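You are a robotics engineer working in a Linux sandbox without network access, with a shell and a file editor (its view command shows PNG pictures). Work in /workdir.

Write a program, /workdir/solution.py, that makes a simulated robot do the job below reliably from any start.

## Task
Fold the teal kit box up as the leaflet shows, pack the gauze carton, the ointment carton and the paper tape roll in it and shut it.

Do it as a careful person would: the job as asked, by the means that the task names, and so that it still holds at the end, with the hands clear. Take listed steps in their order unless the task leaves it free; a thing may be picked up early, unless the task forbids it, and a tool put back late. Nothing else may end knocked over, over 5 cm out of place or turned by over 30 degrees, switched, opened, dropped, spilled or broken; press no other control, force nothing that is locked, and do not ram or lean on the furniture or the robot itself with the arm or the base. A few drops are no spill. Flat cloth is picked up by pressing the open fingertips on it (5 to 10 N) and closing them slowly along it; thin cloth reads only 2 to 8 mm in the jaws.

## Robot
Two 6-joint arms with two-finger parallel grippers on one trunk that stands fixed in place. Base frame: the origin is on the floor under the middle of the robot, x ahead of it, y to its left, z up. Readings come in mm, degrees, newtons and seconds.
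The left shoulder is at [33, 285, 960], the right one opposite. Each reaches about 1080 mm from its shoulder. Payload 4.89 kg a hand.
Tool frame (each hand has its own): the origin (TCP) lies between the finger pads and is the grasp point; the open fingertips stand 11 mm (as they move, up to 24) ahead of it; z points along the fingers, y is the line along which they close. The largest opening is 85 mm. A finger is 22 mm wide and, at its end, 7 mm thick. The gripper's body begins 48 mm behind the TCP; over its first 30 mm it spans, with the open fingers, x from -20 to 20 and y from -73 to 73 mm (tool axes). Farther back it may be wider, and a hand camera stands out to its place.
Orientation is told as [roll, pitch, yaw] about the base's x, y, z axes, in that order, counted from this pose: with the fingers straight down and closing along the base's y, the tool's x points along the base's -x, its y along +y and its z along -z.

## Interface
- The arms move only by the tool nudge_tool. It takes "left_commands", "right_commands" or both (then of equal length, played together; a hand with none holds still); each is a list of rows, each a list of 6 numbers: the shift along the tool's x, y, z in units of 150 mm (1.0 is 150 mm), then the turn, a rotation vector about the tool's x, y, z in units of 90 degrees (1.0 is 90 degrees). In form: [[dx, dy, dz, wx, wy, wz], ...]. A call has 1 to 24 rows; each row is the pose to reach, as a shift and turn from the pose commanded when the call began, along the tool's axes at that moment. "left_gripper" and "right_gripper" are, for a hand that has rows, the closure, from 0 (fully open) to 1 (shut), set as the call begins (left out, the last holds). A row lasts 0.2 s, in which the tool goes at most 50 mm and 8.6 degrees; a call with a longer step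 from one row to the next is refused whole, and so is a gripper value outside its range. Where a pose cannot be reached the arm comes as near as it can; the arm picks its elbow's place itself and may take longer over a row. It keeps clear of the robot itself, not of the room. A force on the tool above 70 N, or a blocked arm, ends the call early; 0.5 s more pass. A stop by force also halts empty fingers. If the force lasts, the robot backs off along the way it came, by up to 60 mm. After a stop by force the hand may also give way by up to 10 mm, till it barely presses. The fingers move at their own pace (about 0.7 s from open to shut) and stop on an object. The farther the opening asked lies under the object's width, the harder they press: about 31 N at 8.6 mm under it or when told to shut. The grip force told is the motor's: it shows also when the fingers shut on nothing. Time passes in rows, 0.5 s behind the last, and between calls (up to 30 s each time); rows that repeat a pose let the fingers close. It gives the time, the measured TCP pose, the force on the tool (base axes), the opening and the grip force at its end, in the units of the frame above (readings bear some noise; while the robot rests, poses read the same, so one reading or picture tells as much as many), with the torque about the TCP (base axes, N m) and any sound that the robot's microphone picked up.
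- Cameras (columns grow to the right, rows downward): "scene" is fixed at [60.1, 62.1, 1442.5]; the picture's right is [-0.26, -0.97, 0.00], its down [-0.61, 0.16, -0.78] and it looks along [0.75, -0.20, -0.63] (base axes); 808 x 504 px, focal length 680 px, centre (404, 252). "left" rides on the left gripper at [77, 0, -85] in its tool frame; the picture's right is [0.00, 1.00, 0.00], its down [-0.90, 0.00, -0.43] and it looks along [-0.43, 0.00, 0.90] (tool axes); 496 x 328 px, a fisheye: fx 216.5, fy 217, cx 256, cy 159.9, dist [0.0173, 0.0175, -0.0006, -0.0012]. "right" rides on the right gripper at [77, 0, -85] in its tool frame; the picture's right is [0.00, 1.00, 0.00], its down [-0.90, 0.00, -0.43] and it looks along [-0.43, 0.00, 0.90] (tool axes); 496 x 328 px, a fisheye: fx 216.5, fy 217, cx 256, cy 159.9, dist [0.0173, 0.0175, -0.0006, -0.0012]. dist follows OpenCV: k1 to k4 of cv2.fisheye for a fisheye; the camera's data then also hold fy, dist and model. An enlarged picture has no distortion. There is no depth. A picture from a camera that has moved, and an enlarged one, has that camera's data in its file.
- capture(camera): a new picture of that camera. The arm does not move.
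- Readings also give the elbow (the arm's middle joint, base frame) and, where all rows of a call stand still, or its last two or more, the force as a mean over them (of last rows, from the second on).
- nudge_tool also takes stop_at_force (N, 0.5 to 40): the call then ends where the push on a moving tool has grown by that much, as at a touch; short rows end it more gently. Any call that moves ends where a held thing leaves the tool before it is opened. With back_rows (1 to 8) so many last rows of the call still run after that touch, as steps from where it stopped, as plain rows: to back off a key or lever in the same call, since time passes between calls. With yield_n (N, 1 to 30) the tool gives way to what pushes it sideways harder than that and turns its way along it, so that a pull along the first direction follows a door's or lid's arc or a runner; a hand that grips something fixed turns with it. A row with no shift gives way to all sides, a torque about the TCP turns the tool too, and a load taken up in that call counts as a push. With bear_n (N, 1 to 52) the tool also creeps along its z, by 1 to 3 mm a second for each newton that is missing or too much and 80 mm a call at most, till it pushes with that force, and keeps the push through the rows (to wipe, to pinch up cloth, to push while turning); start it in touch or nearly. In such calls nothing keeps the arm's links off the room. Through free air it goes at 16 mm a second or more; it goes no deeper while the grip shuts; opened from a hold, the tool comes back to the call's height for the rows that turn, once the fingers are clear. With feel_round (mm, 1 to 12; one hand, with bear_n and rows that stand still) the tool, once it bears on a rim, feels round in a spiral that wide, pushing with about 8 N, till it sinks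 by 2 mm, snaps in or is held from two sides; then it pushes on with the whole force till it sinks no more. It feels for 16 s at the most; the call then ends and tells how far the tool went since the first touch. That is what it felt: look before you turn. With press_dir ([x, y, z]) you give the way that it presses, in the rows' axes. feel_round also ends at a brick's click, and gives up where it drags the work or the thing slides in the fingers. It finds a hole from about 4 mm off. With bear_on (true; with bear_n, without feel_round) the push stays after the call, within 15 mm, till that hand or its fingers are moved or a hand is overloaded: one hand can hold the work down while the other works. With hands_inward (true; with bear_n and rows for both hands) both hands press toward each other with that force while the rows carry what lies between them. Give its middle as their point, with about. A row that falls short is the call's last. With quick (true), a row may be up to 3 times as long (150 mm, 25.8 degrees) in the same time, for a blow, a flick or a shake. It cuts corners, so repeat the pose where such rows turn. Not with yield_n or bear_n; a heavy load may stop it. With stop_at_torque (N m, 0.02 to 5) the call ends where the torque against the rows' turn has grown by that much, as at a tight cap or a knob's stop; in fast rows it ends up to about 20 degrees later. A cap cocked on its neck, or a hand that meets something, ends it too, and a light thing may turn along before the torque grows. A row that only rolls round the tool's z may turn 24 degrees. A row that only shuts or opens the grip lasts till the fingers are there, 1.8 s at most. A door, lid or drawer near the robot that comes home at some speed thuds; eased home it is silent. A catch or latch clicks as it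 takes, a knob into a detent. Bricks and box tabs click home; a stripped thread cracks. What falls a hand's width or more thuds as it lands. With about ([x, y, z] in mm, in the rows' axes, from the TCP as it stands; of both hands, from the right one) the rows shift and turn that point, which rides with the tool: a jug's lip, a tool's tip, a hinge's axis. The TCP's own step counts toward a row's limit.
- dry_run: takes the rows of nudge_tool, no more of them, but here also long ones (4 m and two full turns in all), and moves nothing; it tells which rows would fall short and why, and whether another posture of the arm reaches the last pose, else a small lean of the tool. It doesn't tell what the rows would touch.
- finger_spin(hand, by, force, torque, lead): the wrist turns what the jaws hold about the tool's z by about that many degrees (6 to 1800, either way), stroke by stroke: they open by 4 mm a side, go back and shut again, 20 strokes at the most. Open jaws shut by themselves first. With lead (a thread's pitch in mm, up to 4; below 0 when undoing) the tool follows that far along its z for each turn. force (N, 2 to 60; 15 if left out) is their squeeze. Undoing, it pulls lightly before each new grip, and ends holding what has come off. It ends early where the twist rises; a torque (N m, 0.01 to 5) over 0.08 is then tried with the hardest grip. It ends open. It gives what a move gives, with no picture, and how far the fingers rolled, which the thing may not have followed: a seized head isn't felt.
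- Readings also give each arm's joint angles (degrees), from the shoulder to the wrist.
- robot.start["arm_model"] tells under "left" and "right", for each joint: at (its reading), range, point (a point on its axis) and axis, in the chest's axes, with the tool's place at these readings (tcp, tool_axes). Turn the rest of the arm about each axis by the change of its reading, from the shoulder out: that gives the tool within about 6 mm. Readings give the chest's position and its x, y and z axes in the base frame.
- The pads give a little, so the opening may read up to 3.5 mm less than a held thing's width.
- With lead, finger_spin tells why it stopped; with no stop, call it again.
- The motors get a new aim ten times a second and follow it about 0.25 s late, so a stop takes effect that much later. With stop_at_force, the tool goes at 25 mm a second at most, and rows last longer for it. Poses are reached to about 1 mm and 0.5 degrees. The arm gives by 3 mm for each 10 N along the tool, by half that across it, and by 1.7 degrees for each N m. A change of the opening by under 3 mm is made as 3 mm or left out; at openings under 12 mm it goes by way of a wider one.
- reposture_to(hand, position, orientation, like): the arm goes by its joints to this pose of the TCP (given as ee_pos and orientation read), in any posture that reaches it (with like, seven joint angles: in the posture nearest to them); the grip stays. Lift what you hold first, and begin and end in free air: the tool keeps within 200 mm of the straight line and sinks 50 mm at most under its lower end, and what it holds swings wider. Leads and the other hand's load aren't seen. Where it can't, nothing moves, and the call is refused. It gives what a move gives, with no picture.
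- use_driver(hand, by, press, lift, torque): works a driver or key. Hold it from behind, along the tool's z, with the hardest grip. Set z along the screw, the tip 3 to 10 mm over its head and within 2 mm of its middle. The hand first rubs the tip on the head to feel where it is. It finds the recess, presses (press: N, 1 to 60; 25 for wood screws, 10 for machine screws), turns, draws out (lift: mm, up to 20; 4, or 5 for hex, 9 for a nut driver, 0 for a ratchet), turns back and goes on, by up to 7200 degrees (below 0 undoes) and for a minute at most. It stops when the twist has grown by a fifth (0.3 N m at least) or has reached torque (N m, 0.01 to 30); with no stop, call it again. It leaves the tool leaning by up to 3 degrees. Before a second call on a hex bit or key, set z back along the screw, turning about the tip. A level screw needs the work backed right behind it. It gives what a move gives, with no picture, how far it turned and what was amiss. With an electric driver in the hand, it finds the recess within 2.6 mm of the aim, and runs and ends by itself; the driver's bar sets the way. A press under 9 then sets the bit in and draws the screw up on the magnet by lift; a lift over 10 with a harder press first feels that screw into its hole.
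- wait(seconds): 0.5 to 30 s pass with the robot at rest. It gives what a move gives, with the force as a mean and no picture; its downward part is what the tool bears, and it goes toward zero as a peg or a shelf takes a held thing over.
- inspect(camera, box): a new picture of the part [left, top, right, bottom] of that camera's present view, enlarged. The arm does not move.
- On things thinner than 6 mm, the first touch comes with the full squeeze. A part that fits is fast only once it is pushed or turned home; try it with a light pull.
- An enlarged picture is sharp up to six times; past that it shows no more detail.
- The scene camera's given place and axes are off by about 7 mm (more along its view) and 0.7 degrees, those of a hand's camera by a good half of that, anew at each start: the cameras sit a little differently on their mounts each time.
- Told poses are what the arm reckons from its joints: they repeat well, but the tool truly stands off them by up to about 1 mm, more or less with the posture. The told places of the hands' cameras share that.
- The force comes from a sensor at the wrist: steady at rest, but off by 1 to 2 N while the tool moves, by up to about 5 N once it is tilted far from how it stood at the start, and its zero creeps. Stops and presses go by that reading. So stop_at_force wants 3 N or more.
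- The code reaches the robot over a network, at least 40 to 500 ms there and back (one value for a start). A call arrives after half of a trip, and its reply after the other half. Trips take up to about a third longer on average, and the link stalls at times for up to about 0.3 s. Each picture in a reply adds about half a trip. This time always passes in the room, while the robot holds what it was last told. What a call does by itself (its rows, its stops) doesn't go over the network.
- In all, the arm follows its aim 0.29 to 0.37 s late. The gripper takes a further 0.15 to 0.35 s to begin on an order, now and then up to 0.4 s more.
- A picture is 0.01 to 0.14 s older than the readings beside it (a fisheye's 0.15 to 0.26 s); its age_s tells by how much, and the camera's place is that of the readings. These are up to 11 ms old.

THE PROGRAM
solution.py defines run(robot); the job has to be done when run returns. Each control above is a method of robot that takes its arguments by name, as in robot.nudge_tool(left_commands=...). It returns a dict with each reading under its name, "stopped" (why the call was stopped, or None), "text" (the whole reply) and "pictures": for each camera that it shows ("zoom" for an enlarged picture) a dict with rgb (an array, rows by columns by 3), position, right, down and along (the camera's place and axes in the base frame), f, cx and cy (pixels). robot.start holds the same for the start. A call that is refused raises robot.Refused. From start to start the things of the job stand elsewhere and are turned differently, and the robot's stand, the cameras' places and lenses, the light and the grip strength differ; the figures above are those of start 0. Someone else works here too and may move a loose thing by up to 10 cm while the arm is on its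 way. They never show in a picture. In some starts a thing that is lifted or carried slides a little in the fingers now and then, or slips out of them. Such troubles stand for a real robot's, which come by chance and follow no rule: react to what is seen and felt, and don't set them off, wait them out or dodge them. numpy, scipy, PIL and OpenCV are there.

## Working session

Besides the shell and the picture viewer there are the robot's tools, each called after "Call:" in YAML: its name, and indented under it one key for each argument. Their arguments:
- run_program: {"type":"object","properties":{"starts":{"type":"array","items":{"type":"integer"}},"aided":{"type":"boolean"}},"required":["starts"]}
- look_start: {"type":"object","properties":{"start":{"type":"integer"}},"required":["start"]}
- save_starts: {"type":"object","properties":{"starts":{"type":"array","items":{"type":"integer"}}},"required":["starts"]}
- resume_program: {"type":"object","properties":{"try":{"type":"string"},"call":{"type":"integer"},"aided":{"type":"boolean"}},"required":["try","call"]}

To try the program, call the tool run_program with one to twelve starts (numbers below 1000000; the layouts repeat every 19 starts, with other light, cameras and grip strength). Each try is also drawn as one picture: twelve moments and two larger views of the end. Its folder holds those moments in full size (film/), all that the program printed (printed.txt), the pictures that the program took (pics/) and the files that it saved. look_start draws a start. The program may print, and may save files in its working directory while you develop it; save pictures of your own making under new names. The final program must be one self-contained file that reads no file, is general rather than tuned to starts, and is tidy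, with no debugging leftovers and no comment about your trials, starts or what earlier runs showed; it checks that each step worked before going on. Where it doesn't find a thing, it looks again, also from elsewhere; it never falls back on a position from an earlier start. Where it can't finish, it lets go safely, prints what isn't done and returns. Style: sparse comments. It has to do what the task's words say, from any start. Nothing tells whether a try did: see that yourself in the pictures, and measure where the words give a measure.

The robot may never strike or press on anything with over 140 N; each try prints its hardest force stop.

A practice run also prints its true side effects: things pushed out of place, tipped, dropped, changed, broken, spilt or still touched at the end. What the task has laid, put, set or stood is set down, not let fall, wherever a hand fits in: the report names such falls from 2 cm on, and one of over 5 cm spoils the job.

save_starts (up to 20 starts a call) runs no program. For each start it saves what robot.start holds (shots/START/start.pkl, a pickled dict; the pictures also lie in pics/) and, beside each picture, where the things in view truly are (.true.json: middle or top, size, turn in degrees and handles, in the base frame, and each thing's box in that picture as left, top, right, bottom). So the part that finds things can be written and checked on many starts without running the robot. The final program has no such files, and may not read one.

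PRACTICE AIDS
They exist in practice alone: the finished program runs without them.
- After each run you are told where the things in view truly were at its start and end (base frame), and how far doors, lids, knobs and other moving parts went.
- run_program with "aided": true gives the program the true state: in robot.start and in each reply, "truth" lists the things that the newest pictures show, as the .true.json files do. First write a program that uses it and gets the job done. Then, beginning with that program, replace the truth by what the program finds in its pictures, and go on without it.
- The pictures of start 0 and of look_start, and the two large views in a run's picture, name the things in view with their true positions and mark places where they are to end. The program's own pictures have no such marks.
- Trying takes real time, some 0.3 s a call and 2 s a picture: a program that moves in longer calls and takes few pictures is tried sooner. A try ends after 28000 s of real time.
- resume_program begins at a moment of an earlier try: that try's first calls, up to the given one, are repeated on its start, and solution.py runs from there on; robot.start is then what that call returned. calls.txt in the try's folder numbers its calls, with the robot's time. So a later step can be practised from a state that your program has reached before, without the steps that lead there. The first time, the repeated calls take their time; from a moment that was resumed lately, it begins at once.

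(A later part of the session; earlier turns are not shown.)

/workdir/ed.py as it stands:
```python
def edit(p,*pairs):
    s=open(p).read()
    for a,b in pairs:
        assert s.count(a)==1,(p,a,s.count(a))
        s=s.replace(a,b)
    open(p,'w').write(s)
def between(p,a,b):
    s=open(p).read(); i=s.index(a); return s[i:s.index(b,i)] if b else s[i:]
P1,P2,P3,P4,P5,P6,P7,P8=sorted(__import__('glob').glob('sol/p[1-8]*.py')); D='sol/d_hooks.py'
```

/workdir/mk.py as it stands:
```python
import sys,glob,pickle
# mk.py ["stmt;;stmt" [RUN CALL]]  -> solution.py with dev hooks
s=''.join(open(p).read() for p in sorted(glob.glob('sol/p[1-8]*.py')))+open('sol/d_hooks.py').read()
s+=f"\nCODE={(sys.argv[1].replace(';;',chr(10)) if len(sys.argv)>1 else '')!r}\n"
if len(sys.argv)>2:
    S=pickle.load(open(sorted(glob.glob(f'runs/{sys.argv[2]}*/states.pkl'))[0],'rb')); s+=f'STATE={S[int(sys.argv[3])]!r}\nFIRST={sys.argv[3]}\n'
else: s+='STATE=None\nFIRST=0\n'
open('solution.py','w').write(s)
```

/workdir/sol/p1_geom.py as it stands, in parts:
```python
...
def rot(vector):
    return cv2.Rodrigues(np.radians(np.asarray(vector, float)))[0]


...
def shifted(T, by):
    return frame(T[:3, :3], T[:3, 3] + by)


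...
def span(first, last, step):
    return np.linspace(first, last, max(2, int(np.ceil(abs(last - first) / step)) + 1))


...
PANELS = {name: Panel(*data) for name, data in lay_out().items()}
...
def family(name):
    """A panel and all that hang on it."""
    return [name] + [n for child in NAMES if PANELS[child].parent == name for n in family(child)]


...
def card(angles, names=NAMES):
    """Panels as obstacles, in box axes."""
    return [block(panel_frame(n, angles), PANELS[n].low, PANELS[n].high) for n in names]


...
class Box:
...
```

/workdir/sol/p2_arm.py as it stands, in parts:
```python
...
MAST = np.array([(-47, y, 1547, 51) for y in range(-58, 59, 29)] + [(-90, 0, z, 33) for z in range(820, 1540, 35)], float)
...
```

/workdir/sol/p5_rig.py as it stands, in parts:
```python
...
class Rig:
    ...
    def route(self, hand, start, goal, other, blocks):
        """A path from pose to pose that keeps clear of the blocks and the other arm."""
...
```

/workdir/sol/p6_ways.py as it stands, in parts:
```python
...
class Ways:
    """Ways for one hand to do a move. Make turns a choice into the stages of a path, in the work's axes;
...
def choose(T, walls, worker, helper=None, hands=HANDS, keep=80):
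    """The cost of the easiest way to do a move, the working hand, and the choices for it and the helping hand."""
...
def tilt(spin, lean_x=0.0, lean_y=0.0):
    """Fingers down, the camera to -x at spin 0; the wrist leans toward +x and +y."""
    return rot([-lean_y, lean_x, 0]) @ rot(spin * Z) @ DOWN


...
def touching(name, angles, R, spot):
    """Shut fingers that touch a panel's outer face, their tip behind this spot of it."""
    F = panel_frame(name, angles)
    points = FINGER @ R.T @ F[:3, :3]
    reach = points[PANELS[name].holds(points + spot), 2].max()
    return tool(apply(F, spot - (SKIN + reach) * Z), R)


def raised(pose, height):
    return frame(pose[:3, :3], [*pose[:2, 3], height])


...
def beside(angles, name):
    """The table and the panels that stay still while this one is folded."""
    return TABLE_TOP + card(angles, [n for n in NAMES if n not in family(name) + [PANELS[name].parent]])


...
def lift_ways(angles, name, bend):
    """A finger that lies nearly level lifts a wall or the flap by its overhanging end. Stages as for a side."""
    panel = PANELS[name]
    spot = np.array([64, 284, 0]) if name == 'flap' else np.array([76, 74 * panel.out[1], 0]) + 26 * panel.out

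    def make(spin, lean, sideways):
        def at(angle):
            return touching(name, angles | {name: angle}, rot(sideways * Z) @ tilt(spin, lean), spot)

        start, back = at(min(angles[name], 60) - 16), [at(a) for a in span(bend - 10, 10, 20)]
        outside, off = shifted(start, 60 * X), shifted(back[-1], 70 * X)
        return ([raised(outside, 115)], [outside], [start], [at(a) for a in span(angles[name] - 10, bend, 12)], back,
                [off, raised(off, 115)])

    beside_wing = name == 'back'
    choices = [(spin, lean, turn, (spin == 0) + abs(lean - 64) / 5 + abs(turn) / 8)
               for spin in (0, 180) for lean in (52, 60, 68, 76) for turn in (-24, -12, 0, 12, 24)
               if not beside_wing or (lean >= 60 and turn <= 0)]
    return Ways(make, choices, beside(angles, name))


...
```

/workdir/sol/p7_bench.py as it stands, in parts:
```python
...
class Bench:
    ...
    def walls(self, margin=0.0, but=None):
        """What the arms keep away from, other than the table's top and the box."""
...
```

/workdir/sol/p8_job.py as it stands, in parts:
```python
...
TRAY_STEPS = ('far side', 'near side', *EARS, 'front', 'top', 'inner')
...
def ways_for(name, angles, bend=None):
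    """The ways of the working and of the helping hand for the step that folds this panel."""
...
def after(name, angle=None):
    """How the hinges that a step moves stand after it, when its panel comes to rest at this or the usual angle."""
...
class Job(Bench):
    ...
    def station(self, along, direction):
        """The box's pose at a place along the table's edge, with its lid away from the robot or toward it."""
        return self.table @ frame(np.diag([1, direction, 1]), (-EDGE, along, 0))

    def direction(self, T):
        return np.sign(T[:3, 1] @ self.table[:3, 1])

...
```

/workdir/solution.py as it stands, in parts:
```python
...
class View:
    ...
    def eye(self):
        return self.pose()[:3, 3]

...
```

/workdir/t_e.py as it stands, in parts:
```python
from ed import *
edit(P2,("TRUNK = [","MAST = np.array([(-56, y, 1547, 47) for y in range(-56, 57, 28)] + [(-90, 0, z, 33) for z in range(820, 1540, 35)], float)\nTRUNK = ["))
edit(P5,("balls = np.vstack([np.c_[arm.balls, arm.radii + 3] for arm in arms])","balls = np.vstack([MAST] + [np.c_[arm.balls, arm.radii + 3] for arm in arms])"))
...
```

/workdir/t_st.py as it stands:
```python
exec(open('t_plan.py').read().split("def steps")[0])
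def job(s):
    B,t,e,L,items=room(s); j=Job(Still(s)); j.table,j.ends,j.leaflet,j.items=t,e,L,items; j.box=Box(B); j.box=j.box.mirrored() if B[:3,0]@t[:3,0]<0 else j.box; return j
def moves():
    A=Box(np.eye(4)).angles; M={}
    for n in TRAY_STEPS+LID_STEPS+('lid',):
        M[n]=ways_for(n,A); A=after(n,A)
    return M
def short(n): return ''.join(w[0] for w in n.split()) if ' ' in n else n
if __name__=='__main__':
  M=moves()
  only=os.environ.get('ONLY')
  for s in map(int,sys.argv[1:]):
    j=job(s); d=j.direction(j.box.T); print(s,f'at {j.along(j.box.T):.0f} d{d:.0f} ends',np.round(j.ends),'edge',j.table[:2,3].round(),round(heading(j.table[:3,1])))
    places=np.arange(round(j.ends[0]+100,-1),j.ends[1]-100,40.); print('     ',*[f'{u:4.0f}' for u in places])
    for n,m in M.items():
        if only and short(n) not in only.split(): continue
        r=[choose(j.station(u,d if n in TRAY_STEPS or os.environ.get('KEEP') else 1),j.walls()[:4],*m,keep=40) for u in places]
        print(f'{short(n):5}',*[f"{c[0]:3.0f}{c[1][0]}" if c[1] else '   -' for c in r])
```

View /tmp/a.png

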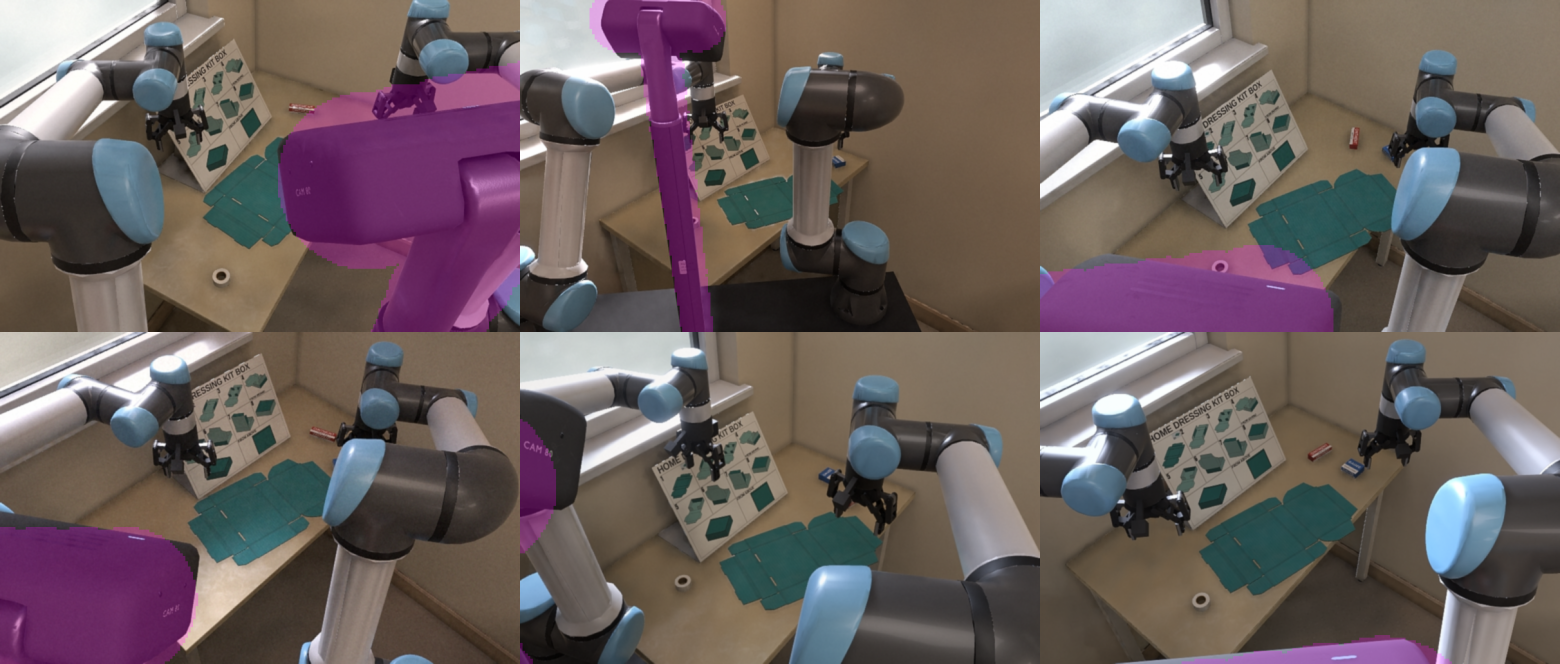

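```bash
cd /workdir && sed -i 's/(-56, y, 1547, 47) for y in range(-56, 57, 28)/(-47, y, 1547, 51) for y in range(-58, 59, 29)/' sol/p2_arm.py && cat /tmp/dryA.txt /tmp/dryB.txt | tail -n +8 | grep -v "^\(6\|8\|10\|11\|12\|13\) "; cat > t_x.py <<'EOF'
exec(open('t_st.py').read().rsplit("if __name__",1)[0])
for n in map(int,sys.argv[1:]):
    j=job(n); angles=Box(np.eye(4)).angles; d=j.direction(j.box.T); walls=j.walls()[:4]
    for name in TRAY_STEPS:
        if name in ('front','top','inner'):
            W=ways_for(name,angles); out=[]
            for u in np.arange(-200,161,22):
                c=choose(j.station(u,d),walls,*W,keep=40); out.append(f'{u}:{c[0]:.0f}{c[1][0]}'+(f'{c[2][2]:+d}' if name=='front' else '') if c[1] else '-')
            print(n,name,*out)
        angles=angles|after(name)
EOF
export OMP_NUM_THREADS=1; python t_x.py 9 7 > /tmp/x2.txt & OMP_NUM_THREADS=1 python t_x.py 5 16; wait; cat /tmp/x2.txt
```

```text
3 calls 293 rows 3358 cpu 52 [-77, -77, -77, -77, -77, -275, -275] prep:views8
4 calls 278 rows 3043 cpu 55 [-38, -38, -38, -38, -38, -214, -214] prep:views8 moved p; fs:{'wall': 6}
14 calls 266 rows 2878 cpu 78 [-106, -106, -106, -106, -106, -106, -106] prep:views7 moved p; fw:{'wall': 3}; P:{'q': -1}
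15 calls 260 rows 2878 cpu 60 [-74, -74, -74, -74, -74, -74, -74] prep:views8; front:{'own': 5}
17 calls 274 rows 3031 cpu 61 [-74, -74, -74, -74, -74, -272, -272] prep:views8; fs:{'wall': 7}
18 calls 305 rows 3482 cpu 66 [-136, -136, -136, -136, -136, -312, -114] prep:views8 moved p; fw:{'wall': 3}
5 front - - - - - - -68:19l+12 - - - - 42:21l-12 64:16l-12 86:13r+12 108:13r+12 130:14l-24 -
5 top -200:2l -178:2l -156:2l -134:2l -112:2l -90:2l -68:2l -46:2l -24:2l -2:2l 20:2l 42:2l 64:2l 86:2l 108:2l 130:2l 152:2l
5 inner -200:4l -178:3l -156:3l -134:3l -112:3l -90:3l -68:3l -46:3l -24:3l -2:3l 20:3l 42:3l 64:3l 86:3l 108:3l 130:8l -
16 front - - - - - - - - - - 20:18l-12 - 64:18r+12 - - - -
16 top -200:2l -178:2l -156:2l -134:2l -112:2l -90:2l -68:2l -46:2l -24:2l -2:2l 20:2l 42:2l 64:2l 86:2l 108:2l 130:2l 152:2l
16 inner -200:3l -178:3l -156:3l -134:3l -112:3l -90:3l -68:3l -46:3l -24:3l -2:3l 20:3l 42:3l 64:7l - - - -
9 front - - - - - - - - - -2:18l-12 - 42:13r+12 64:15r+12 - - - -
9 top -200:2l -178:2l -156:2l -134:2l -112:2l -90:2l -68:2l -46:2l -24:2l -2:2l 20:2l 42:2l 64:2l 86:2l 108:2l 130:2l 152:3l
9 inner -200:3l -178:3l -156:3l -134:3l -112:3l -90:3l -68:3l -46:3l -24:3l -2:3l 20:3l 42:3l 64:8l - - - -
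7 front - - - - -112:25l+12 - - - - - 20:19l-12 42:15l-12 64:12r+12 86:15l-24 108:13l-24 - -
7 top -200:2l -178:2l -156:2l -134:2l -112:2l -90:2l -68:2l -46:2l -24:2l -2:2l 20:2l 42:2l 64:2l 86:2l 108:2l 130:2l 152:2l
7 inner -200:3l -178:3l -156:3l -134:3l -112:3l -90:3l -68:3l -46:3l -24:3l -2:3l 20:3l 42:3l 64:3l 86:3l - - -
```

```bash
cd /workdir && cat > t_x.py <<'EOF'
exec(open('t_st.py').read().rsplit("if __name__",1)[0])
def lw(angles,name,bend,spins,ls,turns):
    panel = PANELS[name]
    spot = np.array([76, 74 * panel.out[1], 0]) + 26 * panel.out
    def make(spin, lean, sideways):
        def at(angle):
            return touching(name, angles | {name: angle}, rot(sideways * Z) @ tilt(spin, lean), spot)
        start, back = at(min(angles[name], 60) - 16), [at(a) for a in span(bend - 10, 10, 20)]
        outside, off = shifted(start, 60 * X), shifted(back[-1], 70 * X)
        return ([raised(outside, 115)], [outside], [start], [at(a) for a in span(angles[name] - 10, bend, 12)], back,[off, raised(off, 115)])
    choices = [(spin, lean, turn, (spin == 0) + abs(lean - 64) / 5 + abs(turn) / 8) for spin in spins for lean in ls for turn in turns]
    mov=[b for a in span(0, bend, 15) for b in card(angles | {name: a}, family(name)[1:])]
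    return Ways(make, choices, beside(angles, name), mov)
for n in map(int,sys.argv[1:]):
    j=job(n); angles=Box(np.eye(4)).angles; d=j.direction(j.box.T); walls=j.walls()[:4]
    for name in TRAY_STEPS[:6]: angles=angles|after(name)
    H=ways_for('front',angles)[1]
    for spins,ls,turns in (((0,180),(52,60,68,76),range(-48,37,12)),((0,180),(36,44,52,60,68,76),range(-48,37,12)),((0,90,180,270),(44,52,60,68,76),range(-60,37,12))):
        W=lw(angles,'front',90,spins,ls,turns); out=[]
        if n==9: print(sorted({(c[2],c[0]) for c in W.choices}))
        for u in np.arange(-156,100,22):
            c=choose(j.station(u,d),walls,W,H,keep=40); out.append(f'{c[0]:.0f}{c[1][0]}{c[2][0]}/{c[2][1]}{c[2][2]:+d}' if c[1] else '-')
        print(n,*out)
EOF
export OMP_NUM_THREADS=1; python t_x.py 9 7 > /tmp/x2.txt & OMP_NUM_THREADS=1 python t_x.py 5 16; wait; cat /tmp/x2.txt; grep -h -A1 "fold front 90" runs/0[45]*/log.txt | grep plan | awk '{print $2}' | sort | uniq -c
```

```text
5 - - - - 19l180/68+12 - - - - 22l180/52-12 17l180/52-12 13r180/68+12
5 - - - - 19l180/68+12 - - - - 22l180/52-12 17l180/52-12 13r180/68+12
5 17l270/60+24 11l90/60+24 10l270/60+24 11l270/60+24 11l90/60+12 10l90/60+12 12l90/52+12 11r90/68+24 9r90/68+24 9r90/68+24 10r90/60+24 9r90/60+24
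16 - - - - - - - - 18l180/52-12 - 18r180/68+12 -
16 - - - - - - - - 18l180/52-12 - 18r180/68+12 -
16 - - - 19l270/52+12 - 17l90/52+0 16r90/76+24 9r270/76+24 9r90/68+24 9r90/68+24 14r90/68+24 -
[(-36, 0), (-36, 180), (-24, 0), (-24, 180), (-12, 0), (-12, 180), (0, 0), (0, 180), (12, 0), (12, 180)]
9 - - - - - - - 18l180/52-12 - 13r180/68+12 15r180/68+12 -
[(-36, 0), (-36, 180), (-24, 0), (-24, 180), (-12, 0), (-12, 180), (0, 0), (0, 180), (12, 0), (12, 180)]
9 - - - - - - - 18l180/52-12 - 13r180/68+12 15r180/68+12 -
[(-48, 90), (-48, 270), (-36, 0), (-36, 90), (-36, 180), (-36, 270), (-24, 0), (-24, 90), (-24, 180), (-24, 270), (-12, 0), (-12, 90), (-12, 180), (-12, 270), (0, 0), (0, 90), (0, 180), (0, 270), (12, 0), (12, 90), (12, 180), (12, 270), (24, 90), (24, 270)]
9 - - 17l270/52+12 - 17l90/52+0 15r90/76+24 8r90/76+24 8r90/68+24 8r90/68+24 9r90/68+24 12r90/60+12 -
7 - - 25l180/68+12 - - - - - 20l180/52-12 15l180/52-12 12r180/68+12 16r180/68+12
7 - - 25l180/68+12 - - - - - 20l180/52-12 15l180/52-12 12r180/68+12 16r180/68+12
7 11l90/60+24 11l270/60+24 13l90/60+12 10l90/60+12 11l90/60+12 13l270/52+12 10r90/68+24 9r90/68+24 8r90/68+24 10r90/60+24 9r90/60+12 12r90/60+12
      1 l[180,52,-12]
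      6 l[180,52,-24]
      9 l[180,60,-12]
      2 l[180,68,0]
      3 l[180,68,12]
     14 r[180,60,-12]
      2 r[180,68,12]
      1 r[180,76,24]
```

```bash
cd /workdir && cat > t_e.py <<'EOF'
from ed import *
edit(P6,('''    beside_wing = name == 'back'
    choices = [(spin, lean, turn, (spin == 0) + abs(lean - 64) / 5 + abs(turn) / 8)
               for spin in (0, 180) for lean in (52, 60, 68, 76) for turn in (-24, -12, 0, 12, 24)
''','''    beside_wing, spins = name == 'back', range(0, 360, 90 if name == 'front' else 180)
    choices = [(spin, lean, turn, (spin != 180) + abs(lean - 64) / 5 + abs(turn) / 8)
               for spin in spins for lean in (52, 60, 68, 76) for turn in (-24, -12, 0, 12, 24)
'''))
EOF
python t_e.py
rm -rf sol_bak062; cp -r sol sol_bak062; python mk.py; export OMP_NUM_THREADS=1; python t_dry.py 9 16 > /tmp/dryA.txt 2>&1 & OMP_NUM_THREADS=1 python t_dry.py 5 7; wait; cat /tmp/dryA.txt
```

```text
5 calls 297 rows 3236 cpu 66 [-89, -89, -89, -89, -89, -89, -89] prep:views8 moved g
7 calls 299 rows 3227 cpu 65 [-2, -2, -2, -2, -2, -112, -112] prep:views8 moved o moved p
9 calls 270 rows 2970 cpu 61 [-43, -43, -43, -43, -43, -241, -241] prep:views8; O:{'wall': 7}
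16 calls 280 rows 3062 cpu 65 [-26, -26, -26, -26, -26, -290, -290] prep:views7; front:{'own': 4}; top:{'own': 4}; fw:{'wall': 8}
```

Call:
run_program:
  starts: [66,64,54,62,53,59]
  aided: true

```text
start 66: the program ran to its end; ended at 1138 s after 524 calls; force stops 0; side effects: none; picture: runs/062_start66/film.png
truly, at the start (base frame, mm): teal kit box middle [627.0, -231.0, 741.0], turned -130.0 degrees; gauze carton middle [1020.0, -331.0, 751.0], turned -65.0 degrees; teal kit box inside top [628.0, -232.0, 743.0], turned -130.0 degrees; ointment carton middle [965.0, -560.0, 750.0], turned 39.0 degrees; paper tape roll middle [572.0, 0.0, 749.0], turned 17.0 degrees; teal kit box right back ear middle [628.0, -383.0, 741.0], turned to 0.0 degrees (shut 90.0, open 0.0); teal kit box right side middle [553.0, -320.0, 741.0], turned to 0.0 degrees (shut 90.0, open 0.0); teal kit box right lid wing middle [708.0, -437.0, 741.0], turned to 0.0 degrees (shut 90.0, open 0.0); teal kit box left front ear middle [625.0, -79.0, 741.0], turned to -0.0 degrees (shut 90.0, open 0.0); teal kit box right front ear middle [476.0, -256.0, 741.0], turned to -0.0 degrees (shut 90.0, open 0.0); teal kit box inner wall middle [510.0, -133.0, 741.0], turned to 0.0 degrees (shut 90.0, open 0.0); teal kit box wall top middle [531.0, -151.0, 741.0], turned to -0.0 degrees (shut 90.0, open 0.0); teal kit box back wall middle [702.0, -295.0, 741.0], turned to -0.0 degrees (shut 90.0, open 0.0); teal kit box front wall middle [552.0, -168.0, 741.0], turned to -0.0 degrees (shut 90.0, open 0.0); teal kit box lid middle [774.0, -354.0, 741.0], turned to -0.0 degrees (shut 90.0, open 0.0); teal kit box left side middle [702.0, -143.0, 741.0], turned to 0.0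 degrees (shut 90.0, open 0.0)
truly, at the end (base frame, mm): teal kit box middle [620.0, -243.0, 741.0], turned -140.0 degrees; gauze carton middle [630.0, -210.0, 754.0], turned -139.0 degrees; teal kit box inside top [621.0, -245.0, 743.0], turned -140.0 degrees; ointment carton middle [659.0, -273.0, 753.0], turned 40.0 degrees; paper tape roll middle [590.0, -255.0, 752.0], turned 56.0 degrees; teal kit box right lid wing middle [557.0, -301.0, 772.0], turned to 95.9 degrees (shut 90.0, open 0.0); teal kit box right side middle [550.0, -302.0, 766.0], turned to 90.5 degrees (shut 90.0, open 0.0)
truly, parts that move: teal kit box right back ear turns from 90 (shut) to 0 (open) degrees: 0 at the start, -44.6 to 155.3 on the way, 91.1 at the end; teal kit box right side turns from 90 (shut) to 0 (open) degrees: 0 at the start, 0 to 150.6 on the way, 90.5 at the end; teal kit box right lid wing turns from 90 (shut) to 0 (open) degrees: 0 at the start, 0 to 160.5 on the way, 95.9 at the end; teal kit box left front ear turns from 90 (shut) to 0 (open) degrees: -0 at the start, -27 to 154.2 on the way, 89.6 at the end; teal kit box right front ear turns from 90 (shut) to 0 (open) degrees: -0 at the start, -44.7 to 157.6 on the way, 89.6 at the end; teal kit box inner wall turns from 90 (shut) to 0 (open) degrees: 0 at the start, 0 to 108.8 on the way, 95 at the end; teal kit box wall top turns from 90 (shut) to 0 (open) degrees: -0 at the start, -0 to 98.6 on the way, 84.1 at the end; teal kit box back wall turns from 90 (shut) to 0 (open) degrees: -0 at the start, -0 to 90.6 on the way, 87.4 at the end
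The box is folded, packed and shut.

start 64: the program ran to its end; ended at 1161 s after 562 calls; force stops 0; side effects: none; picture: runs/062_start64/film.png
truly, at the start (base frame, mm): teal kit box middle [678.0, -135.0, 741.0], turned -134.0 degrees; gauze carton middle [1075.0, -367.0, 751.0], turned -148.0 degrees; teal kit box inside top [679.0, -136.0, 743.0], turned -134.0 degrees; ointment carton middle [970.0, -339.0, 750.0], turned 92.0 degrees; paper tape roll middle [483.0, 8.0, 749.0], turned -152.0 degrees; teal kit box inner wall middle [569.0, -29.0, 741.0], turned to 0.0 degrees (shut 90.0, open 0.0); teal kit box wall top middle [588.0, -48.0, 741.0], turned to -0.0 degrees (shut 90.0, open 0.0); teal kit box left front ear middle [687.0, 17.0, 741.0], turned to -0.0 degrees (shut 90.0, open 0.0); teal kit box front wall middle [608.0, -67.0, 741.0], turned to -0.0 degrees (shut 90.0, open 0.0); teal kit box right front ear middle [526.0, -149.0, 741.0], turned to -0.0 degrees (shut 90.0, open 0.0); teal kit box right back ear middle [668.0, -286.0, 741.0], turned to 0.0 degrees (shut 90.0, open 0.0); teal kit box left side middle [759.0, -52.0, 741.0], turned to 0.0 degrees (shut 90.0, open 0.0); teal kit box right side middle [598.0, -218.0, 741.0], turned to 0.0 degrees (shut 90.0, open 0.0); teal kit box right lid wing middle [745.0, -346.0, 741.0], turned to 0.0 degrees (shut 90.0, open 0.0); leaflet middle [919.0, -18.0, 873.0], turned -48.0 degrees
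truly, at the end (base frame, mm): teal kit box middle [582.0, -133.0, 741.0], turned -138.0 degrees; gauze carton middle [590.0, -97.0, 754.0], turned -46.0 degrees; teal kit box inside top [583.0, -134.0, 743.0], turned -138.0 degrees; ointment carton middle [617.0, -161.0, 753.0], turned 42.0 degrees; paper tape roll middle [553.0, -146.0, 752.0], turned 40.0 degrees
truly, parts that move: teal kit box inner wall turns from 90 (shut) to 0 (open) degrees: 0 at the start, -0.1 to 108.5 on the way, 94.8 at the end; teal kit box wall top turns from 90 (shut) to 0 (open) degrees: -0 at the start, -0 to 98.8 on the way, 84.3 at the end; teal kit box left front ear turns from 90 (shut) to 0 (open) degrees: -0 at the start, -23.3 to 157.4 on the way, 89.6 at the end; teal kit box front wall turns from 90 (shut) to 0 (open) degrees: -0 at the start, -0 to 90.7 on the way, 89.4 at the end; teal kit box right front ear turns from 90 (shut) to 0 (open) degrees: -0 at the start, -47.3 to 153.7 on the way, 89.6 at the end; teal kit box right back ear turns from 90 (shut) to 0 (open) degrees: 0 at the start, -47.2 to 153.9 on the way, 90.4 at the end; teal kit box left side turns from 90 (shut) to 0 (open) degrees: 0 at the start, 0 to 144.4 on the way, 89.3 at the end; teal kit box right side turns from 90 (shut) to 0 (open) degrees: 0 at the start, 0 to 151.3 on the way, 90.5 at the end
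The box is folded, packed and shut.

start 54: the program ran to its end; ended at 1283 s after 589 calls; force stops 0; side effects: none; picture: runs/062_start54/film.png
truly, at the start (base frame, mm): teal kit box middle [644.0, -225.0, 741.0], turned -161.0 degrees; gauze carton middle [892.0, -552.0, 751.0], turned 22.0 degrees; teal kit box inside top [645.0, -227.0, 743.0], turned -161.0 degrees; ointment carton middle [983.0, -436.0, 750.0], turned 161.0 degrees; paper tape roll middle [522.0, 52.0, 749.0], turned 157.0 degrees; teal kit box right back ear middle [566.0, -355.0, 741.0], turned to 0.0 degrees (shut 90.0, open 0.0); teal kit box right lid wing middle [607.0, -443.0, 741.0], turned to 0.0 degrees (shut 90.0, open 0.0); teal kit box right side middle [535.0, -263.0, 741.0], turned to 0.0 degrees (shut 90.0, open 0.0); teal kit box back wall middle [676.0, -318.0, 741.0], turned to -0.0 degrees (shut 90.0, open 0.0); teal kit box lid middle [706.0, -406.0, 741.0], turned to -0.0 degrees (shut 90.0, open 0.0); teal kit box inner wall middle [595.0, -81.0, 741.0], turned to -0.0 degrees (shut 90.0, open 0.0); teal kit box wall top middle [603.0, -106.0, 741.0], turned to -0.0 degrees (shut 90.0, open 0.0); teal kit box right front ear middle [502.0, -168.0, 741.0], turned to -0.0 degrees (shut 90.0, open 0.0); teal kit box front wall middle [612.0, -132.0, 741.0], turned to -0.0 degrees (shut 90.0, open 0.0); teal kit box lid flap middle [735.0, -490.0, 741.0], turned to 0.0 degrees (shut 90.0, open 0.0); teal kit box left front ear middle [721.0, -93.0, 741.0], turned to -0.0 degrees (shut 90.0, open 0.0)
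truly, at the end (base frame, mm): teal kit box middle [626.0, -242.0, 741.0], turned -138.0 degrees; gauze carton middle [635.0, -208.0, 754.0], turned 132.0 degrees; teal kit box inside top [628.0, -243.0, 743.0], turned -138.0 degrees; ointment carton middle [662.0, -270.0, 753.0], turned -138.0 degrees; paper tape roll middle [591.0, -262.0, 752.0], turned -11.0 degrees; teal kit box right lid wing middle [565.0, -302.0, 774.0], turned to 95.4 degrees (shut 90.0, open 0.0); teal kit box right side middle [559.0, -303.0, 766.0], turned to 90.5 degrees (shut 90.0, open 0.0)
truly, parts that move: teal kit box right back ear turns from 90 (shut) to 0 (open) degrees: 0 at the start, -50.2 to 154.2 on the way, 89.6 at the end; teal kit box right lid wing turns from 90 (shut) to 0 (open) degrees: 0 at the start, 0 to 159.6 on the way, 95.4 at the end; teal kit box right side turns from 90 (shut) to 0 (open) degrees: 0 at the start, 0 to 152.1 on the way, 90.5 at the end; teal kit box back wall turns from 90 (shut) to 0 (open) degrees: -0 at the start, -0 to 90.6 on the way, 87.3 at the end; teal kit box lid turns from 90 (shut) to 0 (open) degrees: -0 at the start, -2.6 to 90.9 on the way, 90.9 at the end; teal kit box inner wall turns from 90 (shut) to 0 (open) degrees: -0 at the start, -0 to 108.9 on the way, 94.6 at the end; teal kit box wall top turns from 90 (shut) to 0 (open) degrees: -0 at the start, -0 to 97.9 on the way, 84.5 at the end; teal kit box right front ear turns from 90 (shut) to 0 (open) degrees: -0 at the start, -50.3 to 153.5 on the way, 89.6 at the end
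The box is folded, packed and shut.

start 62: the program ran to its end; ended at 1364 s after 594 calls; force stops 0; side effects: none; picture: runs/062_start62/film.png
truly, at the start (base frame, mm): teal kit box middle [658.0, -115.0, 741.0], turned -145.0 degrees; gauze carton middle [851.0, -414.0, 751.0], turned 4.0 degrees; teal kit box inside top [659.0, -116.0, 743.0], turned -145.0 degrees; ointment carton middle [1011.0, -366.0, 750.0], turned -116.0 degrees; paper tape roll middle [417.0, 71.0, 749.0], turned -15.0 degrees; teal kit box inner wall middle [570.0, 10.0, 741.0], turned to 0.0 degrees (shut 90.0, open 0.0); teal kit box right lid wing middle [683.0, -334.0, 741.0], turned to 0.0 degrees (shut 90.0, open 0.0); teal kit box right back ear middle [619.0, -261.0, 741.0], turned to 0.0 degrees (shut 90.0, open 0.0); teal kit box wall top middle [586.0, -12.0, 741.0], turned to -0.0 degrees (shut 90.0, open 0.0); teal kit box front wall middle [601.0, -34.0, 741.0], turned to -0.0 degrees (shut 90.0, open 0.0); teal kit box left front ear middle [695.0, 34.0, 741.0], turned to -0.0 degrees (shut 90.0, open 0.0); teal kit box right side middle [563.0, -181.0, 741.0], turned to 0.0 degrees (shut 90.0, open 0.0); teal kit box right front ear middle [506.0, -99.0, 741.0], turned to -0.0 degrees (shut 90.0, open 0.0); teal kit box lid middle [768.0, -271.0, 741.0], turned to 0.0 degrees (shut 90.0, open 0.0); teal kit box back wall middle [714.0, -195.0, 741.0], turned to -0.0 degrees (shut 90.0, open 0.0); teal kit box lid flap middle [818.0, -344.0, 741.0], turned to 0.0 degrees (shut 90.0, open 0.0)
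truly, at the end (base frame, mm): teal kit box middle [584.0, -133.0, 741.0], turned -139.0 degrees; teal kit box inside top [585.0, -134.0, 743.0], turned -139.0 degrees
truly, parts that move: teal kit box inner wall turns from 90 (shut) to 0 (open) degrees: 0 at the start, -0.1 to 109 on the way, 94.1 at the end; teal kit box right lid wing turns from 90 (shut) to 0 (open) degrees: 0 at the start, 0 to 160.1 on the way, 95.6 at the end; teal kit box right back ear turns from 90 (shut) to 0 (open) degrees: 0 at the start, -45.2 to 153 on the way, 90.1 at the end; teal kit box wall top turns from 90 (shut) to 0 (open) degrees: -0 at the start, -0 to 98.5 on the way, 85 at the end; teal kit box front wall turns from 90 (shut) to 0 (open) degrees: -0 at the start, -0 to 90.6 on the way, 89.4 at the end; teal kit box left front ear turns from 90 (shut) to 0 (open) degrees: -0 at the start, -42.6 to 154.5 on the way, 89.6 at the end; teal kit box right side turns from 90 (shut) to 0 (open) degrees: 0 at the start, 0 to 150.8 on the way, 90.3 at the end; teal kit box right front ear turns from 90 (shut) to 0 (open) degrees: -0 at the start, -45.2 to 152.8 on the way, 89.6 at the end
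The box is folded, packed and shut.

start 53: the program ran to its end; ended at 1150 s after 558 calls; force stops 0; side effects: none; picture: runs/062_start53/film.png
truly, at the start (base frame, mm): teal kit box middle [741.0, -34.0, 741.0], turned -150.0 degrees; gauze carton middle [1009.0, -351.0, 751.0], turned -138.0 degrees; teal kit box inside top [742.0, -36.0, 743.0], turned -150.0 degrees; ointment carton middle [1107.0, -253.0, 750.0], turned -55.0 degrees; paper tape roll middle [556.0, 148.0, 749.0], turned 48.0 degrees; teal kit box inner wall middle [664.0, 98.0, 741.0], turned to -0.0 degrees (shut 90.0, open 0.0); teal kit box right front ear middle [591.0, -6.0, 741.0], turned to -0.0 degrees (shut 90.0, open 0.0); teal kit box wall top middle [678.0, 74.0, 741.0], turned to -0.0 degrees (shut 90.0, open 0.0); teal kit box front wall middle [691.0, 51.0, 741.0], turned to -0.0 degrees (shut 90.0, open 0.0); teal kit box right back ear middle [691.0, -177.0, 741.0], turned to 0.0 degrees (shut 90.0, open 0.0); teal kit box right lid wing middle [748.0, -255.0, 741.0], turned to 0.0 degrees (shut 90.0, open 0.0); teal kit box right side middle [641.0, -92.0, 741.0], turned to 0.0 degrees (shut 90.0, open 0.0); teal kit box left front ear middle [790.0, 111.0, 741.0], turned to -0.0 degrees (shut 90.0, open 0.0); teal kit box left side middle [841.0, 24.0, 741.0], turned to 0.0 degrees (shut 90.0, open 0.0); teal kit box back wall middle [791.0, -119.0, 741.0], turned to -0.0 degrees (shut 90.0, open 0.0); teal kit box lid middle [838.0, -199.0, 741.0], turned to -0.0 degrees (shut 90.0, open 0.0)
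truly, at the end (base frame, mm): teal kit box middle [600.0, 66.0, 741.0], turned -141.0 degrees; teal kit box inside top [601.0, 64.0, 743.0], turned -141.0 degrees
truly, parts that move: teal kit box inner wall turns from 90 (shut) to 0 (open) degrees: -0 at the start, -0 to 109 on the way, 93.7 at the end; teal kit box right front ear turns from 90 (shut) to 0 (open) degrees: -0 at the start, -47 to 154.6 on the way, 89.6 at the end; teal kit box wall top turns from 90 (shut) to 0 (open) degrees: -0 at the start, -0 to 98.5 on the way, 85.5 at the end; teal kit box front wall turns from 90 (shut) to 0 (open) degrees: -0 at the start, -0 to 90.6 on the way, 89.4 at the end; teal kit box right back ear turns from 90 (shut) to 0 (open) degrees: 0 at the start, -47 to 154.6 on the way, 90.1 at the end; teal kit box right lid wing turns from 90 (shut) to 0 (open) degrees: 0 at the start, 0 to 162 on the way, 96.7 at the end; teal kit box right side turns from 90 (shut) to 0 (open) degrees: 0 at the start, 0 to 151.2 on the way, 91.6 at the end; teal kit box left front ear turns from 90 (shut) to 0 (open) degrees: -0 at the start, -26.5 to 155.8 on the way, 89.6 at the end
The box is folded, packed and shut.

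start 59: the program ran to its end; ended at 1335 s after 559 calls; force stops 0; side effects: none; picture: runs/062_start59/film.png
truly, at the start (base frame, mm): teal kit box middle [619.0, 316.0, 741.0], turned -83.0 degrees; gauze carton middle [994.0, 304.0, 751.0], turned 133.0 degrees; teal kit box inside top [621.0, 316.0, 743.0], turned -83.0 degrees; ointment carton middle [920.0, 549.0, 750.0], turned -51.0 degrees; paper tape roll middle [391.0, 340.0, 749.0], turned 145.0 degrees; leaflet middle [640.0, 646.0, 873.0], turned 1.0 degrees; teal kit box right front ear middle [534.0, 189.0, 741.0], turned to -0.0 degrees (shut 90.0, open 0.0); teal kit box right side middle [633.0, 201.0, 741.0], turned to 0.0 degrees (shut 90.0, open 0.0); teal kit box inner wall middle [468.0, 297.0, 741.0], turned to 0.0 degrees (shut 90.0, open 0.0); teal kit box left front ear middle [505.0, 418.0, 741.0], turned to -0.0 degrees (shut 90.0, open 0.0); teal kit box wall top middle [494.0, 300.0, 741.0], turned to -0.0 degrees (shut 90.0, open 0.0); teal kit box front wall middle [521.0, 303.0, 741.0], turned to -0.0 degrees (shut 90.0, open 0.0); teal kit box left side middle [604.0, 431.0, 741.0], turned to 0.0 degrees (shut 90.0, open 0.0); teal kit box right back ear middle [730.0, 214.0, 741.0], turned to 0.0 degrees (shut 90.0, open 0.0); teal kit box left back ear middle [701.0, 443.0, 741.0], turned to 0.0 degrees (shut 90.0, open 0.0); teal kit box back wall middle [716.0, 328.0, 741.0], turned to -0.0 degrees (shut 90.0, open 0.0)
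truly, at the end (base frame, mm): teal kit box middle [574.0, 315.0, 741.0], turned -94.0 degrees; gauze carton middle [560.0, 343.0, 754.0], turned 173.0 degrees; teal kit box inside top [575.0, 314.0, 743.0], turned -94.0 degrees; ointment carton middle [622.0, 304.0, 753.0], turned -94.0 degrees; paper tape roll middle [561.0, 284.0, 752.0], turned 31.0 degrees; teal kit box wall top middle [503.0, 320.0, 790.0], turned to 85.2 degrees (shut 90.0, open 0.0); teal kit box lid flap middle [511.0, 319.0, 774.0], turned to 88.4 degrees (shut 90.0, open 0.0); teal kit box front wall middle [499.0, 320.0, 766.0], turned to 89.4 degrees (shut 90.0, open 0.0); teal kit box inner wall middle [507.0, 319.0, 766.0], turned to 93.9 degrees (shut 90.0, open 0.0); teal kit box lid middle [581.0, 314.0, 792.0], turned to 90.9 degrees (shut 90.0, open 0.0); teal kit box left lid wing middle [583.0, 399.0, 774.0], turned to 96.8 degrees (shut 90.0, open 0.0); teal kit box left side middle [580.0, 406.0, 766.0], turned to 89.4 degrees (shut 90.0, open 0.0); teal kit box right front ear middle [498.0, 258.0, 765.0], turned to 89.6 degrees (shut 90.0, open 0.0)
truly, parts that move: teal kit box right front ear turns from 90 (shut) to 0 (open) degrees: -0 at the start, -46.3 to 153.8 on the way, 89.6 at the end; teal kit box right side turns from 90 (shut) to 0 (open) degrees: 0 at the start, 0 to 151 on the way, 90.4 at the end; teal kit box inner wall turns from 90 (shut) to 0 (open) degrees: 0 at the start, 0 to 109.2 on the way, 93.9 at the end; teal kit box left front ear turns from 90 (shut) to 0 (open) degrees: -0 at the start, -29.2 to 156.7 on the way, 89.6 at the end; teal kit box wall top turns from 90 (shut) to 0 (open) degrees: -0 at the start, -0 to 97.7 on the way, 85.2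 at the end; teal kit box front wall turns from 90 (shut) to 0 (open) degrees: -0 at the start, -0 to 90.7 on the way, 89.4 at the end; teal kit box left side turns from 90 (shut) to 0 (open) degrees: 0 at the start, 0 to 146.8 on the way, 89.4 at the end; teal kit box right back ear turns from 90 (shut) to 0 (open) degrees: 0 at the start, -46.2 to 153.5 on the way, 89.9 at the end
The box is folded, packed and shut.
```

```bash
cd /workdir && python lg.py 062 1500; grep -h -A1 "fold front 90" runs/062*/log.txt | grep plan | awk '{print $2}' | tr '\n' ' '; grep -h "end {" runs/062*/log.txt | cut -c1-230; grep -h holds runs/062*/log.txt | awk '{printf "%s/%s/%s ",$3,$4,$5}'
```

```text
== 062_start53
plan_stations -42,-218 d 1.0 tape roll drag drag drag fside 160 87(86) nside 157 90(90) ffe 156 94(93) nfe 156 92(91) fbe 156 93(91) nbe 156 93(92) front 90 42(42) top 97 50(50) roll_over 23(49) 89(90) click back 90 35(35) lay_lid_flat 1(4) carry fwing 172 3(5) lay_lid_flat nwing 169 4(6) lay_lid_flat flap 112 4(6) lay_lid_flat carry gauze ointment tape roll shut 
    529 see -41,-222,-5.2 err [-0.4 -1.6] -0.4 0.66/354 sd0.2 back=87(88) lid=94(94)
    544 see1 -42,-223,-5.0 err [ 0.  -0.3] -0.2 0.84/908 sd0.2 back=86(88) lid=94(94)
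    push_in 
    549 see -45,-222,-5.1 err [2.7 0.8] -0.3 0.95/175 sd0.6
    94(94) let_go # 558 end {'front': 89, 'top': 86, 'inner': 94, 'back': 88, 'lid': 94, 'flap': 85, 'ns': 92, 'nfe': 90, 'nbe': 90, 'nw': 97, 'fs': 90, 'ffe': 90, 'fbe': 89, 'fw': 98}
== 062_start54
plan_stations -18,-238,-40 d 1.0 drag drag drag drag fside 160 86(86) nside 157 90(90) ffe 156 91(89) nfe 156 93(91) fbe 156 88(92) nbe 156 93(92) front 90 41(40) drag top 97 49(50) top 97 19(50) 37(39) roll_over 40(51) 88(90) 83(78) click back 90 36(36) lay_lid_flat 2(3) carry fwing 172 4(5) lay_lid_flat nwing 169 4(5) lay_lid_flat flap 112 5(6) lay_lid_flat carry carry gauze ointment tape roll shut 86(87) push_in 91(91) let_go # 589 end {'front': 89, 'top': 84, 'inner': 95, 'back': 87, 'lid': 91, 'flap': 88, 'ns': 90, 'nfe': 90, 'nbe': 90, 'nw': 95, 'fs': 89, 'ffe': 90, 'fbe': 92, 'fw': 96}
== 062_start59
plan_stations -133 d 1.0 tape roll drag drag fside 160 87(87) drag nside 157 90(90) ffe 156 94(93) nfe 156 91(91) fbe 156 94(94) nbe 156 92(91) front 90 43(43) top 97 51(51) top 97 14(50) 41(40) roll_over 58(51) 88(90) 83(77) click back 90 36(36) lay_lid_flat 4(4) fwing 172 5(5) lay_lid_flat carry nwing 169 5(6) lay_lid_flat flap 112 5(6) lay_lid_flat gauze ointment tape roll 
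    REACH 467 right hand out of reach, approached as far as the arm can: row 1 (row 1: the arm would meet the robot's body; short by 7.0 mm and 3.0 degree
    REACH 468 right hand out of reach, approached as far as the arm can: row 2 (row 2: the arm would meet the robot's body; short by 4.0 mm and 1.0 degree
    TROUBLE 468 NoWay the right hand did not get to its place in draw_back move _settled settle
    change_station lid carry tape roll shut 88(87) push_in 92(91) let_go # 559 end {'front': 89, 'top': 85, 'inner': 94, 'back': 87, 'lid': 91, 'flap': 88, 'ns': 90, 'nfe': 90, 'nbe': 90, 'nw': 96, 'fs': 89, 'ffe': 90, 'fbe': 93, 'fw': 97}
== 062_start62
plan_stations -85,25 d 1.0 gauze drag drag drag fside 160 90(89) nside 157 89(90) ffe 156 94(92) nfe 156 93(91) fbe 156 93(92) nbe 156 92(91) front 90 
    REACH 238 left hand out of reach, approached as far as the arm can: row 16 (row 16: the arm would meet the other arm; short by 7.0 mm and 0.0 degrees)
    39(38) top 97 51(50) roll_over 42(50) 89(90) 83(78) click carry back 90 36(36) lay_lid_flat 4(4) carry fwing 172 6(6) lay_lid_flat nwing 169 7(6) lay_lid_flat carry flap 112 8(7) lay_lid_flat gauze ointment tape roll shut 89(88) push_in 
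    581 see1 -44,-90,-4.0 err [0.3 0.1] -0.2 0.84/699 sd0.3
    91(93) let_go # 594 end {'front': 89, 'top': 85, 'inner': 94, 'back': 88, 'lid': 93, 'flap': 86, 'ns': 90, 'nfe': 90, 'nbe': 90, 'nw': 96, 'fs': 90, 'ffe': 90, 'fbe': 90, 'fw': 100}
== 062_start64
plan_stations -4,-114 d 1.0 tape roll drag drag fside 160 85(86) nside 157 90(90) ffe 156 95(94) nfe 156 92(92) drag fbe 156 93(94) nbe 156 93(92) front 90 41(41) drag top 97 50(50) roll_over 24(49) 89(90) click back 90 35(36) lay_lid_flat 4(3) carry fwing 172 5(5) lay_lid_flat nwing 169 6(5) lay_lid_flat flap 112 6(6) lay_lid_flat gauze ointment tape roll shut 87(87) push_in 91(91) let_go # 562 end {'front': 89, 'top': 84, 'inner': 95, 'back': 87, 'lid': 91, 'flap': 88, 'ns': 90, 'nfe': 90, 'nbe': 90, 'nw': 96, 'fs': 89, 'ffe': 90, 'fbe': 93, 'fw': 100}
== 062_start66
plan_stations -39,-237 d 1.0 drag fside 160 84(86) nside 157 90(90) ffe 156 92(91) drag nfe 156 94(94) fbe 156 93(92) nbe 156 94(92) front 90 39(39) drag top 97 50(50) roll_over 25(48) 90(90) click back 90 35(36) lay_lid_flat 2(3) carry fwing 172 4(4) lay_lid_flat nwing 169 4(5) lay_lid_flat flap 112 5(5) lay_lid_flat carry gauze ointment tape roll shut 85(88) push_in 92(92) let_go # 524 end {'front': 89, 'top': 84, 'inner': 95, 'back': 87, 'lid': 92, 'flap': 88, 'ns': 90, 'nfe': 90, 'nbe': 91, 'nw': 96, 'fs': 89, 'ffe': 90, 'fbe': 92, 'fw': 100}
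r[90,60,0] r[90,68,24] r[180,60,-12] l[90,60,12] r[90,68,24] r[90,76,24] # 558 end {'front': 89, 'top': 86, 'inner': 94, 'back': 88, 'lid': 94, 'flap': 85, 'ns': 92, 'nfe': 90, 'nbe': 90, 'nw': 97, 'fs': 90, 'ffe': 90, 'fbe': 89, 'fw': 98}
# 589 end {'front': 89, 'top': 84, 'inner': 95, 'back': 87, 'lid': 91, 'flap': 88, 'ns': 90, 'nfe': 90, 'nbe': 90, 'nw': 95, 'fs': 89, 'ffe': 90, 'fbe': 92, 'fw': 96}
# 559 end {'front': 89, 'top': 85, 'inner': 94, 'back': 87, 'lid': 91, 'flap': 88, 'ns': 90, 'nfe': 90, 'nbe': 90, 'nw': 96, 'fs': 89, 'ffe': 90, 'fbe': 93, 'fw': 97}
# 594 end {'front': 89, 'top': 85, 'inner': 94, 'back': 88, 'lid': 93, 'flap': 86, 'ns': 90, 'nfe': 90, 'nbe': 90, 'nw': 96, 'fs': 90, 'ffe': 90, 'fbe': 90, 'fw': 100}
# 562 end {'front': 89, 'top': 84, 'inner': 95, 'back': 87, 'lid': 91, 'flap': 88, 'ns': 90, 'nfe': 90, 'nbe': 90, 'nw': 96, 'fs': 89, 'ffe': 90, 'fbe': 93, 'fw': 100}
# 524 end {'front': 89, 'top': 84, 'inner': 95, 'back': 87, 'lid': 92, 'flap': 88, 'ns': 90, 'nfe': 90, 'nbe': 91, 'nw': 96, 'fs': 89, 'ffe': 90, 'fbe': 92, 'fw': 100}
40.5/42.9/18.3 40.5/42.9/18.1 51.5/54.3/6.2 51.5/54.3/5.7 24.5/27.6/8.0 24.5/27.6/8.2 40.5/42.9/18.3 40.5/42.9/18.2 51.5/54.3/7.5 51.5/54.3/7.6 24.5/27.7/8.6 24.5/27.7/8.6 40.5/43.7/17.4 40.5/43.7/17.4 40.5/42.4/17.6 40.5/42.4/17.3 51.5/54.1/11.4 51.5/54.1/11.1 24.5/27.6/15.0 24.5/27.6/15.0 40.5/43.7/18.1 40.5/43.7/18.4 51.5/54.0/13.6 51.5/54.0/13.4 51.5/53.6/8.6 51.5/53.6/8.9 24.5/27.4/17.0 24.5/27.4/17.6 40.5/42.6/16.2 40.5/42.6/16.1 40.5/44.0/17.5 40.5/44.0/17.6 51.5/54.8/10.5 51.5/54.8/10.6 24.5/27.8/9.3 24.5/27.8/10.4 40.5/44.0/18.0 40.5/44.0/18.6 54.5/57.1/10.7 54.5/57.1/10.7 24.5/27.5/14.8 24.5/27.5/15.1 40.5/42.8/18.3 40.5/42.8/17.9 
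```

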